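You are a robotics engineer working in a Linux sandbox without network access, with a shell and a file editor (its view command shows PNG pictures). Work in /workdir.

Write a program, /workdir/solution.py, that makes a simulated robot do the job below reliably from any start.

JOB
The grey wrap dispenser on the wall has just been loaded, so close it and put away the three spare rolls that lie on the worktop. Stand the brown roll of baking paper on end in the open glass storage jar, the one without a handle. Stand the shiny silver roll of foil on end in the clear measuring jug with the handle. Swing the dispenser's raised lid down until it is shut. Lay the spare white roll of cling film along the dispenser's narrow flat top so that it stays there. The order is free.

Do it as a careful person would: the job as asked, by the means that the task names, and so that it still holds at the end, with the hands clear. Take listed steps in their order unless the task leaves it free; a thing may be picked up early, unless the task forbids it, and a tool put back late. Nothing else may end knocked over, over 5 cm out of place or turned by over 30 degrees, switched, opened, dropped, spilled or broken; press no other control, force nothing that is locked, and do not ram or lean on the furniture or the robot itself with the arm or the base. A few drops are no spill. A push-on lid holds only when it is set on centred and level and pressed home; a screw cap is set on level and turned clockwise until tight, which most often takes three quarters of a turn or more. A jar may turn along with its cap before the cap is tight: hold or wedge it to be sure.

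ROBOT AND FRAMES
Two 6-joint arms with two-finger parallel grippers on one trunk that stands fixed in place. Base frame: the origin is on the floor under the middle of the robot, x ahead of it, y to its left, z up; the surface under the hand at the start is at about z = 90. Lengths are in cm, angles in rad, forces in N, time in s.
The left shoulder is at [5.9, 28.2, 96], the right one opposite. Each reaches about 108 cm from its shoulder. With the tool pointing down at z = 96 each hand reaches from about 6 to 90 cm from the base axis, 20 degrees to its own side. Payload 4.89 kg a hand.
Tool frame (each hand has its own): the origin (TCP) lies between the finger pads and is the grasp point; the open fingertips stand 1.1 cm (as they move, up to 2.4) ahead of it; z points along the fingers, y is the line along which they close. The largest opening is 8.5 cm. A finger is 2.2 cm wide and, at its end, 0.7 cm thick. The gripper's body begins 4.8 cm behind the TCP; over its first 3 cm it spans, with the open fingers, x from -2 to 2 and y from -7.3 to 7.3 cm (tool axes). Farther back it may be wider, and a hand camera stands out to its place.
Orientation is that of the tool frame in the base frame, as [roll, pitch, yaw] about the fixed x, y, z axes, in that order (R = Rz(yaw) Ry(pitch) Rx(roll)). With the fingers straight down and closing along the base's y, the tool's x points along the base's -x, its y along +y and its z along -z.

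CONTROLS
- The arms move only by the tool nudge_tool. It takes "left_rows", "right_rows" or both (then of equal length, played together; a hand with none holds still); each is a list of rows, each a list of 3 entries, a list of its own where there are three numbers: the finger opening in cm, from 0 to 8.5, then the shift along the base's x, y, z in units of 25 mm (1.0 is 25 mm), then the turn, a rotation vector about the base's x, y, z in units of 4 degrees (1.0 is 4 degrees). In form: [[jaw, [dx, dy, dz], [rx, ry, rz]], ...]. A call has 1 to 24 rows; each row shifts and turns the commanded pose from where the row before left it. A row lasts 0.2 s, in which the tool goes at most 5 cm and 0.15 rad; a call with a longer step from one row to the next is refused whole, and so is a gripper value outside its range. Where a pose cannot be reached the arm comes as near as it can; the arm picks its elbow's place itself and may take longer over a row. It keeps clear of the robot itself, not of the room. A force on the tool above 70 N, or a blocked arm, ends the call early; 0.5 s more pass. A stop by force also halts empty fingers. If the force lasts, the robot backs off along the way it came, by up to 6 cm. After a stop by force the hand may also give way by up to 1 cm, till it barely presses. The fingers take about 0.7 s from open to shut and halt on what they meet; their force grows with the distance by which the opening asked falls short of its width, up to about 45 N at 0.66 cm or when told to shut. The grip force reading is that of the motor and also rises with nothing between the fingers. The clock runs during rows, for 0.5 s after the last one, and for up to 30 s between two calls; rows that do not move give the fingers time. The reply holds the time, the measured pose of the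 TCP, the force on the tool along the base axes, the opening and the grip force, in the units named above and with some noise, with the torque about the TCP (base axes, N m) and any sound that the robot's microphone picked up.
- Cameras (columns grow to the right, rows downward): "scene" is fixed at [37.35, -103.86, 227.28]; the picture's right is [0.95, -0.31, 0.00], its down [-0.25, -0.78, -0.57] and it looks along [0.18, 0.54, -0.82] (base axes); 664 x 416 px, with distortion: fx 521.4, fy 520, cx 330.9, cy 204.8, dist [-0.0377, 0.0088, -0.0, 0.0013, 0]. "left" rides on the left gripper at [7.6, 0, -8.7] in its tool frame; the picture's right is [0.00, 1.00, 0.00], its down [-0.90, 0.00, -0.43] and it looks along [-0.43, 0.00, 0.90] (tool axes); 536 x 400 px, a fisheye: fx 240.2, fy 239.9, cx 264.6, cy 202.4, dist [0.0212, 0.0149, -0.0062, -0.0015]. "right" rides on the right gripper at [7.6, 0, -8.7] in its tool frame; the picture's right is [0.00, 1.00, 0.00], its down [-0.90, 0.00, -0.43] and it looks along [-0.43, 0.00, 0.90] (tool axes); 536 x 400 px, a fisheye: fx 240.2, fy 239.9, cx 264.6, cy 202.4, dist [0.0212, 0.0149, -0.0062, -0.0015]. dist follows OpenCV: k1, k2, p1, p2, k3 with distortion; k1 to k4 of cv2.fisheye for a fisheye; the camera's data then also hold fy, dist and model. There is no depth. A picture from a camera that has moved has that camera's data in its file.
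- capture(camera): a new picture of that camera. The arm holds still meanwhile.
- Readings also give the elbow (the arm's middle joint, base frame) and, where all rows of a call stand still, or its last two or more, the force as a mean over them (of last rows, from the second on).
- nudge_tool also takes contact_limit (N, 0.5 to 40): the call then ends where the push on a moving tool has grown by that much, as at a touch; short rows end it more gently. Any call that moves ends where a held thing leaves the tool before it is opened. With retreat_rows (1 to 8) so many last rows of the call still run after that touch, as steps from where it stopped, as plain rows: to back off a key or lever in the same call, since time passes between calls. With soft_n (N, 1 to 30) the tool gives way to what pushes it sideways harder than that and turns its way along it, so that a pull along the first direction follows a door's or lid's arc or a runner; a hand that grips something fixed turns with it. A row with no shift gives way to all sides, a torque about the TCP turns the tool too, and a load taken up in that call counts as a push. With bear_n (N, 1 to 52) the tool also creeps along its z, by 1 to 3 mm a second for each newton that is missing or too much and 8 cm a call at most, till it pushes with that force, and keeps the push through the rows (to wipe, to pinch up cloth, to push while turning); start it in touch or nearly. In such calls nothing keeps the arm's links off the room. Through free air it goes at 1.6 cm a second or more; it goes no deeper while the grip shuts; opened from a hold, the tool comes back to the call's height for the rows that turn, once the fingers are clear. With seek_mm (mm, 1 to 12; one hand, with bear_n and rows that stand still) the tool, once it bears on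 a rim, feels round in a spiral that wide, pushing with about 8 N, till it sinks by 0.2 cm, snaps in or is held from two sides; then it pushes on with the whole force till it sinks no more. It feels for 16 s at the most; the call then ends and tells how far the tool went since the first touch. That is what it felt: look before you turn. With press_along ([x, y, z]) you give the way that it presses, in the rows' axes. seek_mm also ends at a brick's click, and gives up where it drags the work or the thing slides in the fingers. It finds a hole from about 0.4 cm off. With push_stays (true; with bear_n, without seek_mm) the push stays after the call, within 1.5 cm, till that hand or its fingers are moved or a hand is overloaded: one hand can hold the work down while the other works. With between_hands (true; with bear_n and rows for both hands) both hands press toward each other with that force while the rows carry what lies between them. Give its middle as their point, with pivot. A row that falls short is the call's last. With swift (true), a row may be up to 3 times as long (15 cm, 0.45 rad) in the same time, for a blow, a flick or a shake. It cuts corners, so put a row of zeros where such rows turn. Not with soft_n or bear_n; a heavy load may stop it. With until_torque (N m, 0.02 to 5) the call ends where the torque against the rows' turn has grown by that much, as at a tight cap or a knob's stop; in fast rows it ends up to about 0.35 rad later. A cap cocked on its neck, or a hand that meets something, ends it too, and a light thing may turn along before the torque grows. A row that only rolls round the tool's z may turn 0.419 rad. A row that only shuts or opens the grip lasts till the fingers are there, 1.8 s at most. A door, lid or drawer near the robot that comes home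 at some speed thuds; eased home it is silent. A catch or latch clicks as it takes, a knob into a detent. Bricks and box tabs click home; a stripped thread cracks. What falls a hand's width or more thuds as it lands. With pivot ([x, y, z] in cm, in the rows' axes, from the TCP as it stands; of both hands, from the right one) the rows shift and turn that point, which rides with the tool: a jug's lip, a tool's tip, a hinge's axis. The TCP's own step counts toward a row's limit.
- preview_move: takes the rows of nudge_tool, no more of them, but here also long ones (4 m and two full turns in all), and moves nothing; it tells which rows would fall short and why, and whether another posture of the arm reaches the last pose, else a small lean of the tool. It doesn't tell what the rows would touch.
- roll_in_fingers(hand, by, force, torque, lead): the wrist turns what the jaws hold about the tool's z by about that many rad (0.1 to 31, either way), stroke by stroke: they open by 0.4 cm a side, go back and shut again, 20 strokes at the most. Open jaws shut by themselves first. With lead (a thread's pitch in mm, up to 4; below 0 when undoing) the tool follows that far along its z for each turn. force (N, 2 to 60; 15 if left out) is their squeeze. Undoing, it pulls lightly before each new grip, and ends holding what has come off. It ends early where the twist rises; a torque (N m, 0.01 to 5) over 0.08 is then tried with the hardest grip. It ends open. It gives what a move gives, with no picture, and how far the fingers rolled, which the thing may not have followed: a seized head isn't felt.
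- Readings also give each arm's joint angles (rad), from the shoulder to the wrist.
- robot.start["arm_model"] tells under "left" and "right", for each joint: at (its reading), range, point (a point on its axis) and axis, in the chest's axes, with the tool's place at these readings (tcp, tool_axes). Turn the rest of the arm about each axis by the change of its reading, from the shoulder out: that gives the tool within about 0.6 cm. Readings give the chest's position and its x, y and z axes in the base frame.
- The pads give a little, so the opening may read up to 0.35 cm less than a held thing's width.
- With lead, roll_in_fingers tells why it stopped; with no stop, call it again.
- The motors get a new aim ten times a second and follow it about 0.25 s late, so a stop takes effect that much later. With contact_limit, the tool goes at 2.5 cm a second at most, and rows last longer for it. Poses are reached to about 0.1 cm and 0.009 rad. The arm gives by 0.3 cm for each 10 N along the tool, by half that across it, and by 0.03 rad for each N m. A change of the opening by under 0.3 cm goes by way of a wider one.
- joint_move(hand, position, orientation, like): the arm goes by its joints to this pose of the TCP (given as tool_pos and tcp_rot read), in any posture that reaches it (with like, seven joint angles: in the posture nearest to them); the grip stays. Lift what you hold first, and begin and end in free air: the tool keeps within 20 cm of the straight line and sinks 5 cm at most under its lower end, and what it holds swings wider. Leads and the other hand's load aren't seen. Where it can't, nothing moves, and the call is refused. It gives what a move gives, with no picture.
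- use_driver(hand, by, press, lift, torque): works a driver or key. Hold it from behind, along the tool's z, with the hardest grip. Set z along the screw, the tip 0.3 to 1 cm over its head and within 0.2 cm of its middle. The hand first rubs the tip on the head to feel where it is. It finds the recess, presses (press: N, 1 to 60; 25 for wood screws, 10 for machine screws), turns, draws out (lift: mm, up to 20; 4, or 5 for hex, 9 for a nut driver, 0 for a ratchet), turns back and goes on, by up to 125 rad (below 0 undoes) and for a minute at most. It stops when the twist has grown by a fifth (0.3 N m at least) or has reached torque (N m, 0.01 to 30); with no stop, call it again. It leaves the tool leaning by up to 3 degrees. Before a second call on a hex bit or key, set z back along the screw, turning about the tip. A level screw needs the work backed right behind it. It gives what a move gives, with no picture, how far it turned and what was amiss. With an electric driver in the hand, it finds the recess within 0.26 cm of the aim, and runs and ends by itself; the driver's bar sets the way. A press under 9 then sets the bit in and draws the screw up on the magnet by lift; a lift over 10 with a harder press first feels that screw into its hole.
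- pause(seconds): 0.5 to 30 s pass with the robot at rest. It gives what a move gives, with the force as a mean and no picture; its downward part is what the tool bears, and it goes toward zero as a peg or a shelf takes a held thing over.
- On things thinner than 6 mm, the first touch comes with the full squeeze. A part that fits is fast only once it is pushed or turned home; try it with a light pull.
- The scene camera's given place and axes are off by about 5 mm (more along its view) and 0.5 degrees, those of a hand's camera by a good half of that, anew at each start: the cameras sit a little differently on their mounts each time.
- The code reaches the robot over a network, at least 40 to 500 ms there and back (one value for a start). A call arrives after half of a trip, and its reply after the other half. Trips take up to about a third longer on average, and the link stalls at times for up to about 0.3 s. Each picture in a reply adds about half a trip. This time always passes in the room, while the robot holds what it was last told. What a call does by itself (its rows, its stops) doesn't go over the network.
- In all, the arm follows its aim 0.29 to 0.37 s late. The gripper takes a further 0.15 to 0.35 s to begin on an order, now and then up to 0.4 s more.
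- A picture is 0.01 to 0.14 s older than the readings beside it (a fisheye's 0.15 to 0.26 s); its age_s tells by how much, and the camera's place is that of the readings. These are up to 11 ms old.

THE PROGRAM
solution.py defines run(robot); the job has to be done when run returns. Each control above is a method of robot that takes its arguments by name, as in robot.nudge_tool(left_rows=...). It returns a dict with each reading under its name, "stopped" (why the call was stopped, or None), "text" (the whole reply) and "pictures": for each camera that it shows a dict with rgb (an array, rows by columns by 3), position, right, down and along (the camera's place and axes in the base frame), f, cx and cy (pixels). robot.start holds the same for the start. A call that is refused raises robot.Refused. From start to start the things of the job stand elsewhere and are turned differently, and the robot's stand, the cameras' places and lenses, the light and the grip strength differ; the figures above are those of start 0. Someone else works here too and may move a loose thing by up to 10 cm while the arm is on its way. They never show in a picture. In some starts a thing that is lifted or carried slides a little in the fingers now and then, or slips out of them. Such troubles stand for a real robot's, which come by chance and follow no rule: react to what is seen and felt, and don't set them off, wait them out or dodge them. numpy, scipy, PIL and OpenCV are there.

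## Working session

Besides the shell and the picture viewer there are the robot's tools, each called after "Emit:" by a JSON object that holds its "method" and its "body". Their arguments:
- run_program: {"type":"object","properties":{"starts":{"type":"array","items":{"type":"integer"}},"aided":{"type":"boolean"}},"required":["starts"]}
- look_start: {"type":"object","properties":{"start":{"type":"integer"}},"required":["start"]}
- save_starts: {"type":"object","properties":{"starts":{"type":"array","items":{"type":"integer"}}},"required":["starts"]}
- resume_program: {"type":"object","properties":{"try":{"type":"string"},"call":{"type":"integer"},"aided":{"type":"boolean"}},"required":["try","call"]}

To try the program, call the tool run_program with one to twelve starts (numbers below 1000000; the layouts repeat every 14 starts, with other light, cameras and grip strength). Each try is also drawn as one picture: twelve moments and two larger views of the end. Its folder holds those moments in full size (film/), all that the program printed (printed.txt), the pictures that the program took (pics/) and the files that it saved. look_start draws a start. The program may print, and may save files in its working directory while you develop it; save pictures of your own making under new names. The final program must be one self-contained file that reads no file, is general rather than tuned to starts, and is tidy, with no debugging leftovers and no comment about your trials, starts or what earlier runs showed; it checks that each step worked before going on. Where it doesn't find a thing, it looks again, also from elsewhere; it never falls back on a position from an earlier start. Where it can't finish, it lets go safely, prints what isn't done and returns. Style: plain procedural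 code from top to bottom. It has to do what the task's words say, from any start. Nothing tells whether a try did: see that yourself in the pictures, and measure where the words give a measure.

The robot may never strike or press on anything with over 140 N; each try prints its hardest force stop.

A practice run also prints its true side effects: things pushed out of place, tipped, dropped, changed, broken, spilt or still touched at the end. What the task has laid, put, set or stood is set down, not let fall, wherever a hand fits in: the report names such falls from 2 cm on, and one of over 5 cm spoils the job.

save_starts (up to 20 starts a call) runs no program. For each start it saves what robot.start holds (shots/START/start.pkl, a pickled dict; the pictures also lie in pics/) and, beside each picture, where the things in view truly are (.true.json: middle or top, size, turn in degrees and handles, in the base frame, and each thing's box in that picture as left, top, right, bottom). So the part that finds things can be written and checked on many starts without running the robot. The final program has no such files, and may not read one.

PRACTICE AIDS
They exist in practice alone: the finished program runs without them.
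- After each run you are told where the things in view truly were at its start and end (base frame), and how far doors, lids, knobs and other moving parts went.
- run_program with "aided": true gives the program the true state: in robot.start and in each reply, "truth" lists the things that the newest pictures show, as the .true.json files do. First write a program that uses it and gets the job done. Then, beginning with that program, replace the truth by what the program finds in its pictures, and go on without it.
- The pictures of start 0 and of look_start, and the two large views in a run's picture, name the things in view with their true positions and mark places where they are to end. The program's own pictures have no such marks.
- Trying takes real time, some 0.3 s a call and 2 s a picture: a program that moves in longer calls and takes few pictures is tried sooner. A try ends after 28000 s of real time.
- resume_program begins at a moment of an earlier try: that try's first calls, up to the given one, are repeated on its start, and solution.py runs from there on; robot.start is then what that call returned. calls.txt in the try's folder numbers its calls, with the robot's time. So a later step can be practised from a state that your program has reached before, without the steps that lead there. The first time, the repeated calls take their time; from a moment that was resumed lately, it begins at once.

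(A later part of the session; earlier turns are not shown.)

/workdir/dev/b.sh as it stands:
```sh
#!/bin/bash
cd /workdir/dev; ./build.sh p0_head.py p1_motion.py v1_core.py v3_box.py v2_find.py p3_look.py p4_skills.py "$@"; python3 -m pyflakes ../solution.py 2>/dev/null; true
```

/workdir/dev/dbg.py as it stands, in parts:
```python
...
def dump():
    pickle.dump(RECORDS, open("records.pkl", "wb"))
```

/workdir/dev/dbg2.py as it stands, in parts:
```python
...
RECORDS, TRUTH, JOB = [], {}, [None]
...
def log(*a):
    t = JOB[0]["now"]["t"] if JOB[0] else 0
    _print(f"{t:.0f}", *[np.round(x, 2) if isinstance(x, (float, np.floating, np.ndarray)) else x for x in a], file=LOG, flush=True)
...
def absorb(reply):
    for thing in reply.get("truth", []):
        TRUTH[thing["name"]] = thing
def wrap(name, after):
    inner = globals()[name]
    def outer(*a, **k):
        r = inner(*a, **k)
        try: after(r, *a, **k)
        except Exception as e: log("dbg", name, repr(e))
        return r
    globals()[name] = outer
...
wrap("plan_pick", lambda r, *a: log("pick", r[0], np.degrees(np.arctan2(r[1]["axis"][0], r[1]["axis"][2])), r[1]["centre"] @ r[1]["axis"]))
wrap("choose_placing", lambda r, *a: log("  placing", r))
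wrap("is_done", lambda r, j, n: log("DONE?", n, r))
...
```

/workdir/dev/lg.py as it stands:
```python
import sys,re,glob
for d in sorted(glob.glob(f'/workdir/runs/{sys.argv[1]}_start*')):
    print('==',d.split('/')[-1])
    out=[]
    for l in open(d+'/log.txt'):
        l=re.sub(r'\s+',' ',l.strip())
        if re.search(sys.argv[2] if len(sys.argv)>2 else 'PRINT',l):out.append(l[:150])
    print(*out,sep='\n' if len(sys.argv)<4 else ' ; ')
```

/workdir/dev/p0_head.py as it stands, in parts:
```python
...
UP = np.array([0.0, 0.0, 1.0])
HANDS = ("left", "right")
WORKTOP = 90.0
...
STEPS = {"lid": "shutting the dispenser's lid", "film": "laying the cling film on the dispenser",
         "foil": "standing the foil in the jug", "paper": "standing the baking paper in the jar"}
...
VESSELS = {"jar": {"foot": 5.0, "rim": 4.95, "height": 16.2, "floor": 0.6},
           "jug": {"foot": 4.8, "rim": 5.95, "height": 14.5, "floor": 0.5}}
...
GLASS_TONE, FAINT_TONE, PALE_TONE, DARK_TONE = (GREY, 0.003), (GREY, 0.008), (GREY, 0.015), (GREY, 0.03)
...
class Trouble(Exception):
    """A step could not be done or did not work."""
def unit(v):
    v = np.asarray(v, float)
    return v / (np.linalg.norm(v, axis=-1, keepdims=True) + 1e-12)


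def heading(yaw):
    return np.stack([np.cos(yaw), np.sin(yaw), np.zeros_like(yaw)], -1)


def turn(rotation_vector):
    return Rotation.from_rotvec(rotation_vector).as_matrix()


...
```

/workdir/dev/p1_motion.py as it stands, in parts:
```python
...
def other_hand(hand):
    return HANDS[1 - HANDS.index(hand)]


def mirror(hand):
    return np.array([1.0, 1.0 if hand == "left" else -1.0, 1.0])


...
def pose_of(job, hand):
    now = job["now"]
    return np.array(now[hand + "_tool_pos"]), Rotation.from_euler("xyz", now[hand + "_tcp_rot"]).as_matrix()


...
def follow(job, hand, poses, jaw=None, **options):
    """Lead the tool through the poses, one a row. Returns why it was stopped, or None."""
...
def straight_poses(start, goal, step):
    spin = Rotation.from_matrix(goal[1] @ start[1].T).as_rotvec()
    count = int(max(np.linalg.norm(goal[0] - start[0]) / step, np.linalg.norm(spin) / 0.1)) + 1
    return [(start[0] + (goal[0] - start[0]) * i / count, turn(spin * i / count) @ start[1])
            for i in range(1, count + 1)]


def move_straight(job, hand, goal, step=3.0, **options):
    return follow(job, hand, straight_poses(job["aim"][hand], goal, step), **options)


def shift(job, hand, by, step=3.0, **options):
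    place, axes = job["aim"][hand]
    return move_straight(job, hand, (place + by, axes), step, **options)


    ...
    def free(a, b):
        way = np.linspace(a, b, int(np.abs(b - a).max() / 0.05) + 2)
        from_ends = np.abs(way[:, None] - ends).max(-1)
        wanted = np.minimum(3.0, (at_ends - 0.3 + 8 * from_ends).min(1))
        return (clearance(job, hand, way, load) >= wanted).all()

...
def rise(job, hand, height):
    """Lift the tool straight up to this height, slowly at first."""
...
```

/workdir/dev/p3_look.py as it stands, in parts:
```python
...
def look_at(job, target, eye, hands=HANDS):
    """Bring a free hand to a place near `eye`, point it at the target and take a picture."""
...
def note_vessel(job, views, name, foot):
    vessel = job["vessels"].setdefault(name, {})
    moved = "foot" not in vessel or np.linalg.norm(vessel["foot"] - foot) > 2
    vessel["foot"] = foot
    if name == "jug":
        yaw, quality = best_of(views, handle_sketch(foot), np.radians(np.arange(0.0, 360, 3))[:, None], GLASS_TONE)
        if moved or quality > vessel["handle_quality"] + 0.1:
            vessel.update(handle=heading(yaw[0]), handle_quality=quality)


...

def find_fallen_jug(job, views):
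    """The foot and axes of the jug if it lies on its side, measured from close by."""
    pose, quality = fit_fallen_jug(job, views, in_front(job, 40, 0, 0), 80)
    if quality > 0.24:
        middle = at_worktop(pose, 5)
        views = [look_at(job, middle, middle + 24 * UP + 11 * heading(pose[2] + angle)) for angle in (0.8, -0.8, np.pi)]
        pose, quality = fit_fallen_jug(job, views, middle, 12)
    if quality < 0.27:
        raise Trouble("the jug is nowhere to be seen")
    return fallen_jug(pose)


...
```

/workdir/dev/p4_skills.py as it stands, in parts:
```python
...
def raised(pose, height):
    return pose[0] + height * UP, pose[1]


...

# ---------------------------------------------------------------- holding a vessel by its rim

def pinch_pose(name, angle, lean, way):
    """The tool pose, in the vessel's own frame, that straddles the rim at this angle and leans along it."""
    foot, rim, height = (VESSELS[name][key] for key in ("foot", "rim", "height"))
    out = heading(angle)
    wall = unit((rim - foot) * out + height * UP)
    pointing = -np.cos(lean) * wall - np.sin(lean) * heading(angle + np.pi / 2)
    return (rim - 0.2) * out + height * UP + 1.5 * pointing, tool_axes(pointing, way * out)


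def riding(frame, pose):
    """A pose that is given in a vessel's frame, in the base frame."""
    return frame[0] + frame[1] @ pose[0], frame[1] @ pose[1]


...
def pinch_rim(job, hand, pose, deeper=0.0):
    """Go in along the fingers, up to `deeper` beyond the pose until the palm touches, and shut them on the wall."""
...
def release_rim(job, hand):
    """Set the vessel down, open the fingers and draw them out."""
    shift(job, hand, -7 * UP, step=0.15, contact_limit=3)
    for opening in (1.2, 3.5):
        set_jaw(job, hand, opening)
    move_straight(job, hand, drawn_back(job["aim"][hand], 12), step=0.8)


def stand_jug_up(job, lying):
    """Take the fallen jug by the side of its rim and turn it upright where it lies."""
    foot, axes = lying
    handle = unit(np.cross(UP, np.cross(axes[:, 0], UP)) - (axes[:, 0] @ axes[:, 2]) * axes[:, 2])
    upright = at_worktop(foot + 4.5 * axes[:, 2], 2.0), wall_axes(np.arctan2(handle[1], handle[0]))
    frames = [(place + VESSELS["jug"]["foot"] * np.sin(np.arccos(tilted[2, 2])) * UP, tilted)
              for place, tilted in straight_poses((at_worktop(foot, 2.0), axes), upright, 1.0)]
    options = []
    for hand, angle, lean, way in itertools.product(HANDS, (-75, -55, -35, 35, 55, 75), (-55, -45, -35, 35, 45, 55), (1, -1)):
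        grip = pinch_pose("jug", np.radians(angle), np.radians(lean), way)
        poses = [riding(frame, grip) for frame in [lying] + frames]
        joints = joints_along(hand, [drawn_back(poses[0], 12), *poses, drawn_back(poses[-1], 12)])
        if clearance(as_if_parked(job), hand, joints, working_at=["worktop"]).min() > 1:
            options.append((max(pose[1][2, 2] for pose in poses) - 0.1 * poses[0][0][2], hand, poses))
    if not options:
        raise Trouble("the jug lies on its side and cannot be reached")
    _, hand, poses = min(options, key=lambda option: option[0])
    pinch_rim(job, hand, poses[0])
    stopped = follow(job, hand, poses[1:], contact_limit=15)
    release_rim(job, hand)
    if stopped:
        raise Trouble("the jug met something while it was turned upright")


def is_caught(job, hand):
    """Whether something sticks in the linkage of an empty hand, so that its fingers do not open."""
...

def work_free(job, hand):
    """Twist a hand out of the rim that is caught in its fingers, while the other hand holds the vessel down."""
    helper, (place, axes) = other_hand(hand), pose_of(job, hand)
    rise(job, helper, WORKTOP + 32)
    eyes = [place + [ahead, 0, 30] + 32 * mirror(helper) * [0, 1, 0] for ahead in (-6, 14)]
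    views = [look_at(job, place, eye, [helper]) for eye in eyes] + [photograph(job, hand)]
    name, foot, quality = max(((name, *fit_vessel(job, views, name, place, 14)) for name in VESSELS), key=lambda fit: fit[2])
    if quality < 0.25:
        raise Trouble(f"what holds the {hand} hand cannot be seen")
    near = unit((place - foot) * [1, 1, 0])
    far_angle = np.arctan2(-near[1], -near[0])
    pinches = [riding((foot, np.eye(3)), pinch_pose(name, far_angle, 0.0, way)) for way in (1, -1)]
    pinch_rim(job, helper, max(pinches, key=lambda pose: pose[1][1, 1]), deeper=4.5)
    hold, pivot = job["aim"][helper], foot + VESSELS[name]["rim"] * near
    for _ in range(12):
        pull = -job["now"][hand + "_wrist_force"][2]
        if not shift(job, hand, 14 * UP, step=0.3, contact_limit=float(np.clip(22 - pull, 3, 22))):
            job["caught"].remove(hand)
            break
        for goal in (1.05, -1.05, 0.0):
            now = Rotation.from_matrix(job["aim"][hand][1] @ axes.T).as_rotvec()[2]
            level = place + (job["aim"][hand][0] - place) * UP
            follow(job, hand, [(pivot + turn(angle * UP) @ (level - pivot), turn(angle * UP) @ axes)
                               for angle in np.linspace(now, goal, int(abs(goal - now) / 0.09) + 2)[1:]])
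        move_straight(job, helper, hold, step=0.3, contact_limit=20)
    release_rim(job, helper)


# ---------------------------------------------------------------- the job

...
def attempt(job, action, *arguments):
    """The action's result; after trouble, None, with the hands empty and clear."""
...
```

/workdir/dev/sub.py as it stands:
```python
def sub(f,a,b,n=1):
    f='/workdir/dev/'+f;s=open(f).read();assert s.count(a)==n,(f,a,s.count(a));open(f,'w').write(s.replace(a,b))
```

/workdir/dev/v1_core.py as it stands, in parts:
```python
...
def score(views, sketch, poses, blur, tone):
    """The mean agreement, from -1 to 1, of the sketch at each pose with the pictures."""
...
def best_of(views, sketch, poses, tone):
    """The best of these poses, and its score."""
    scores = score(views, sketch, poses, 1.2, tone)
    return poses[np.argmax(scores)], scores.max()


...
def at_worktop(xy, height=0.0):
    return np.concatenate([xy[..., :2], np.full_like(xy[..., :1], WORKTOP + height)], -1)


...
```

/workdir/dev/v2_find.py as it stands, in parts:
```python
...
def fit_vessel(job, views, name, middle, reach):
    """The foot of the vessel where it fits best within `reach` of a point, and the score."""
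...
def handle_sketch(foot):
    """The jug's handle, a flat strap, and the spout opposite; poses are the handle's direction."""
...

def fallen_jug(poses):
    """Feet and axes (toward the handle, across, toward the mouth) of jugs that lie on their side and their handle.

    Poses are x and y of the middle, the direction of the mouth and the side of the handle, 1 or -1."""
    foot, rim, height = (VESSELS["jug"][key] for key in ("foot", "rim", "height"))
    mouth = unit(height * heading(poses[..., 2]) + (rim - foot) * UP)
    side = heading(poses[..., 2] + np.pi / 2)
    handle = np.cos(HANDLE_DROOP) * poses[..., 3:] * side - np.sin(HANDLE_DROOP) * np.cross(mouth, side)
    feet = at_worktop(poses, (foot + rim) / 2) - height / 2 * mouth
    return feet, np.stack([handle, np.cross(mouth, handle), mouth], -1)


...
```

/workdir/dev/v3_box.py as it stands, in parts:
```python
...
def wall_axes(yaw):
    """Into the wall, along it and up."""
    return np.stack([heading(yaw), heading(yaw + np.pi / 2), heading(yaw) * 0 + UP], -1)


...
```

View /tmp/m.png

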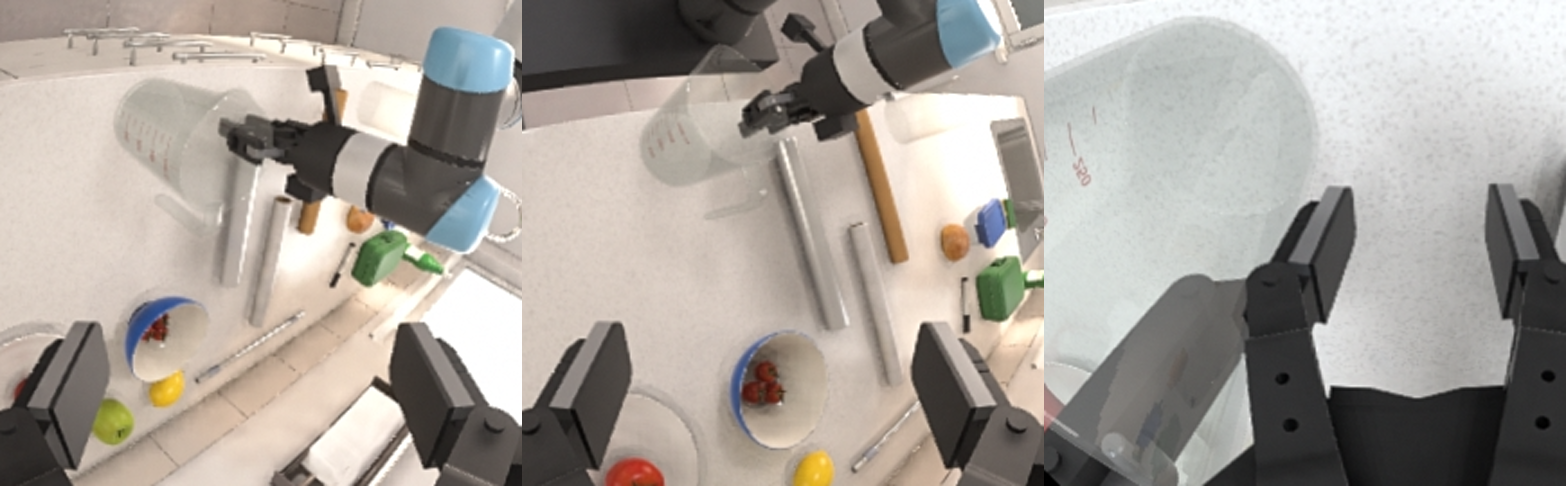

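```bash
cd /workdir/dev; cp p4_skills.py bak_p4.py; cp p3_look.py bak_p3.py; python3 - <<'E'
from sub import sub
s=open('p4_skills.py').read()
a=s.index('def work_free');b=s.index('# ---------------------------------------------------------------- the job')
s=s[:a]+'''def twist_out(job, hand, pivot):
    """Pull the caught hand upward, twisting it to and fro about the pivot, until it comes free."""
    helper, (place, axes) = other_hand(hand), pose_of(job, hand)
    hold = job["aim"][helper]
    for _ in range(20):
        pull = -job["now"][hand + "_wrist_force"][2]
        if not shift(job, hand, 14 * UP, step=0.3, contact_limit=float(np.clip(22 - pull, 3, 22))):
            job["caught"].remove(hand)
            return
        for goal in (1.05, -1.05, 0.0):
            now = Rotation.from_matrix(job["aim"][hand][1] @ axes.T).as_rotvec()[2]
            level = place + (job["aim"][hand][0] - place) * UP
            arc = [(pivot + turn(angle * UP) @ (level - pivot), turn(angle * UP) @ axes)
                   for angle in np.linspace(now, goal, int(abs(goal - now) / 0.09) + 2)[1:]]
            follow(job, hand, straight_poses(job["aim"][hand], arc[0], 1.0) + arc[1:], contact_limit=35)
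        move_straight(job, helper, hold, step=0.3, contact_limit=20)
    raise Trouble(f"the {hand} hand does not come free")


def work_free(job, hand):
    """Free a hand that is caught in the jug's wall while the other holds the jug down, and set the jug as it stood."""
    helper, place = other_hand(hand), pose_of(job, hand)[0]
    rise(job, helper, WORKTOP + 32)
    stood = measure_jug(job, helper, place)
    toward_hand = unit((place - stood[0]) * [1, 1, 0])
    angle = -np.pi / 2 * np.sign(toward_hand @ stood[1][:, 1])
    grip = max((pinch_pose(angle, 0.0, way) for way in (1, -1)), key=lambda grip: riding(stood, grip)[1][1, 1])
    pinch_rim(job, helper, riding(stood, grip), deeper=4.5)
    try:
        twist_out(job, hand, stood[0] + VESSELS["jug"]["rim"] * toward_hand)
    finally:
        release_rim(job, helper)
    for _ in range(3):
        stands = measure_jug(job, helper, place)
        if np.linalg.norm(stands[0] - stood[0]) < 2.5 and stands[1][:, 0] @ stood[1][:, 0] > np.cos(0.25):
            return
        pinch_rim(job, helper, riding(stands, grip))
        move_straight(job, helper, raised(riding(stood, grip), 0.3), step=0.4, contact_limit=10)
        release_rim(job, helper)


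'''+s[b:]
open('p4_skills.py','w').write(s)
sub('p4_skills.py','''def pinch_pose(name, angle, lean, way):
    """The tool pose, in the vessel's own frame, that straddles the rim at this angle and leans along it."""
    foot, rim, height = (VESSELS[name][key]''','''def pinch_pose(angle, lean, way):
    """The tool pose, in the jug's own frame, that straddles the rim at this angle and leans along it."""
    foot, rim, height = (VESSELS["jug"][key]''')
sub('p4_skills.py','pinch_pose("jug", np.radians(angle)','pinch_pose(np.radians(angle)')
sub('p4_skills.py','holding a vessel by its rim','holding the jug by its rim')
sub('p4_skills.py',"given in a vessel's frame","given in the jug's frame")
sub('p4_skills.py',"Set the vessel down, open","Set the jug down, open")
sub('p3_look.py','''        yaw, quality = best_of(views, handle_sketch(foot), np.radians(np.arange(0.0, 360, 3))[:, None], GLASS_TONE)
        if moved or quality > vessel["handle_quality"] + 0.1:
            vessel.update(handle=heading(yaw[0]), handle_quality=quality)
''','''        yaw, quality = fit_handle(views, foot)
        if moved or quality > vessel["handle_quality"] + 0.1:
            vessel.update(handle=heading(yaw), handle_quality=quality)
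''')
sub('p3_look.py','''def find_fallen_jug(job, views):''','''def measure_jug(job, hand, near):
    """The foot and axes (the first toward the handle) of the jug that stands near a point, as this hand sees it."""
    eyes = [at_worktop(near, 38) + mirror(hand) * [ahead, aside, 0] for ahead, aside in ((-6, 32), (14, 32), (2, 20))]
    views = [look_at(job, at_worktop(near, 7), eye, [hand]) for eye in eyes]
    foot, quality = fit_vessel(job, views, "jug", near, 18)
    if quality < 0.25:
        raise Trouble("the jug is not in sight")
    return foot, wall_axes(fit_handle(views, foot)[0])


def find_fallen_jug(job, views):''')
sub('v2_find.py','''def fallen_jug(poses):''','''def fit_handle(views, foot):
    """The direction of the standing jug's handle, and the score."""
    yaw, quality = best_of(views, handle_sketch(foot), np.radians(np.arange(0.0, 360, 3))[:, None], GLASS_TONE)
    return yaw[0], quality


def fallen_jug(poses):''')
E
cat > x4.py <<'E'

def run(robot):
    absorb(robot.start)
    job = {"robot": robot, "now": robot.start, "vessels": {}, "rolls": {}, "held": {}, "blocked": [], "doubted": [],
           "edge": {"inward": np.array([1.0, 0.0, 0.0]), "distance": 20.0}, "to_do": list(STEPS)}
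    JOB[0]=job
    job["aim"] = {hand: pose_of(job, hand) for hand in HANDS}
    job["jaw"] = {hand: min(8.5, robot.start[hand + "_grip_width"]) for hand in HANDS}
    job["caught"] = [hand for hand in HANDS if is_caught(job, hand)]
    for hand in list(job["caught"]):
        attempt(job, work_free, hand)
    pickle.dump(RECORDS, open("records.pkl", "wb"))
E
./b.sh dbg2.py x4.py
```

```text
1649 ../solution.py
```

Emit:
{"method": "run_program", "body": {"starts": [31,45], "aided": true}}

```text
start 31: the program ran to its end; ended at 178 s after 83 calls; force stops 1, the hardest at 70 N; side effects: none; picture: runs/039_start31/film.png
truly, at the start (base frame, cm): new baking paper roll middle [46.0, 58.0, 91.7], turned -176.0 degrees; glass storage jar middle [34.6, 74.0, 98.2], turned 137.0 degrees; new kitchen foil roll middle [50.0, 37.0, 91.7], turned -178.0 degrees; measuring jug middle [35.2, 19.1, 97.5], turned 0.0 degrees; dispenser lid middle [88.2, 50.7, 130.3], turned to 101.7 degrees (shut 0.0, open 102.0); new cling film roll middle [66.0, 48.0, 91.7], turned 0.0 degrees; dispenser top top [96.9, 50.7, 132.0], turned -90.0 degrees; cherry tomato middle [64.4, 20.9, 92.2], turned -10.0 degrees; top right kitchen unit drawer middle [57.1, 40.4, 77.7], slid to 0.0 (shut 0.0, open 57.5); cereal bowl middle [66.0, 20.0, 93.4], turned -90.0 degrees; kitchen scale middle [66.0, -33.0, 90.9], turned -93.0 degrees; cherry tomato middle [66.0, 18.1, 92.2], turned -90.0 degrees; cherry tomato middle [67.6, 20.9, 92.2], turned -50.0 degrees; dial middle [64.0, -52.0, 94.8], turned to 0.0 degrees (shut 0.0, open 355.0); kitchen timer middle [64.0, -52.0, 91.7], turned -105.0 degrees; mug middle [73.5, -17.0, 94.7], turned 10.0 degrees
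truly, at the end (base frame, cm): new baking paper roll middle [46.0, 58.0, 91.7], turned -176.0 degrees; glass storage jar middle [34.6, 74.0, 98.2], turned 137.0 degrees; new kitchen foil roll middle [50.0, 37.0, 91.7], turned -178.0 degrees; measuring jug middle [35.2, 19.4, 97.2], turned 1.0 degrees; dispenser lid middle [88.2, 50.7, 130.3], turned to 101.7 degrees (shut 0.0, open 102.0); new cling film roll middle [66.0, 48.0, 91.7], turned 0.0 degrees; dispenser top top [96.9, 50.7, 132.0], turned -90.0 degrees
truly, parts that move: dispenser lid turns from 0 (shut) to 102 (open) degrees: 101.7 at the start, 101.7 to 101.7 on the way, 101.7 at the end; top right kitchen unit drawer slides from 0 (shut) to 575 (open) mm: 0 at the start, 0 to 0 on the way, 0 at the end; dial turns from 0 (shut) to 355 (open) degrees: 0 at the start, 0 to 0 on the way, 0 at the end; second right kitchen unit drawer slides from 0 (shut) to 575 (open) mm: 0 at the start, 0 to 0 on the way, 0 at the end

start 45: the program ran to its end; ended at 147 s after 74 calls; force stops 5, the hardest at 70 N; side effects: none; picture: runs/039_start45/film.png
truly, at the start (base frame, cm): new baking paper roll middle [46.0, 58.0, 91.7], turned -176.0 degrees; glass storage jar middle [34.6, 74.0, 98.2], turned 137.0 degrees; new kitchen foil roll middle [50.0, 37.0, 91.7], turned -178.0 degrees; measuring jug middle [35.2, 19.1, 97.5], turned 0.0 degrees; dispenser lid middle [88.2, 50.7, 130.3], turned to 101.7 degrees (shut 0.0, open 102.0); new cling film roll middle [66.0, 48.0, 91.7], turned 0.0 degrees; dispenser top top [96.9, 50.7, 132.0], turned -90.0 degrees; cherry tomato middle [64.4, 20.9, 92.2], turned -10.0 degrees; top right kitchen unit drawer middle [57.1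, 40.4, 77.7], slid to 0.0 (shut 0.0, open 57.5); cereal bowl middle [66.0, 20.0, 93.4], turned -90.0 degrees; kitchen scale middle [66.0, -33.0, 90.9], turned -93.0 degrees; cherry tomato middle [66.0, 18.1, 92.2], turned -90.0 degrees; cherry tomato middle [67.6, 20.9, 92.2], turned -50.0 degrees; dial middle [64.0, -52.0, 94.8], turned to 0.0 degrees (shut 0.0, open 355.0); kitchen timer middle [64.0, -52.0, 91.7], turned -105.0 degrees; mug middle [73.5, -17.0, 94.7], turned 10.0 degrees
truly, at the end (base frame, cm): new baking paper roll middle [46.0, 58.0, 91.7], turned -176.0 degrees; glass storage jar middle [34.6, 74.0, 98.2], turned 137.0 degrees; new kitchen foil roll middle [50.0, 37.0, 91.7], turned -178.0 degrees; measuring jug middle [35.1, 19.2, 97.2], turned 7.0 degrees; dispenser lid middle [88.2, 50.7, 130.3], turned to 101.7 degrees (shut 0.0, open 102.0); new cling film roll middle [66.0, 48.0, 91.7], turned 0.0 degrees; dispenser top top [96.9, 50.7, 132.0], turned -90.0 degrees
truly, parts that move: dispenser lid turns from 0 (shut) to 102 (open) degrees: 101.7 at the start, 101.7 to 101.7 on the way, 101.7 at the end; top right kitchen unit drawer slides from 0 (shut) to 575 (open) mm: 0 at the start, 0 to 0 on the way, 0 at the end; dial turns from 0 (shut) to 355 (open) degrees: 0 at the start, 0 to 0 on the way, 0 at the end; second right kitchen unit drawer slides from 0 (shut) to 575 (open) mm: 0 at the start, 0 to 0 on the way, 0 at the end
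```

```bash
cd /workdir/dev; python3 lg.py 039 'vessel|best|pinched|released|PRINT|heard|passed' | cut -c1-110; for s in 31 45; do grep -c "right \[" ../runs/039_start$s/log.txt; done
```

```text
== 039_start31
20 vessel jug 18 [0.09 0.23] 0.4
20 best handle_sketch [0.] 0.27
38 pinched right [ 33.77 13.7 103. ] [ 0. 0.08 -1. ] 0.52 [0.0, -6.3, 1.0]
91 right [ 33.9 13.4 100.5] w 0.32 F 28.0 [-0.8, -3.2, -1.8] stopped in row 3 (left hand): the force on the to
125 released [35.1, 19.1, 97.2] -14.0 0
140 vessel jug 18 [-0. 0.27] 0.63
140 best handle_sketch [6.02] 0.37
154 pinched right [ 32.26 14.27 103. ] [ 0.02 0.08 -1. ] 0.5 [0.6, -0.2, -0.9]
165 released [35.2, 19.4, 97.2] 1.0 0
178 vessel jug 18 [-0. 0.22] 0.63
178 best handle_sketch [0.] 0.35
== 039_start45
17 vessel jug 18 [ 0.35 -0.28] 0.4
17 best handle_sketch [0.] 0.32
34 pinched right [ 34.13 13.19 103. ] [ 0. 0.08 -1. ] 0.56 [-3.2, 2.5, -0.2]
75 left [33.2 28.4 99.5] w 4.67 F 0.0 [-4.6, 9.4, 27.9] stopped in row 4 (left hand): the force on the tool pa
77 left [ 35. 28.4 100.2] w 4.6 F 0.0 [21.7, 1.0, -24.8] stopped in row 5 (left hand): the force on the tool p
78 left [ 35. 28.4 100.6] w 4.82 F 1.5 [-15.5, 0.4, 4.3] stopped in row 1 (left hand): the force on the tool p
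79 right [ 34. 13.2 101.2] w 0.35 F 33.6 [-2.8, -14.9, 14.7] stopped in row 2 (left hand): the force on the to
82 left [ 36.2 28.1 102. ] w 4.8 F 2.7 [-9.8, 2.6, 2.6] stopped in row 7 (left hand): the force on the tool pa
136 released [35.1, 19.2, 97.2] 7.0 0
147 vessel jug 18 [ 0.37 -0.24] 0.65
147 best handle_sketch [0.1] 0.31
7
7
```

```bash
cd /workdir/dev; python3 - <<'E'
from sub import sub
sub('dbg2.py','wrap("choose_placing"','wrap("swing_in_fingers", lambda r, *a: log("  swing", r))\nwrap("choose_placing"')
E
./b.sh dbg2.py
```

```text
1638 ../solution.py
```

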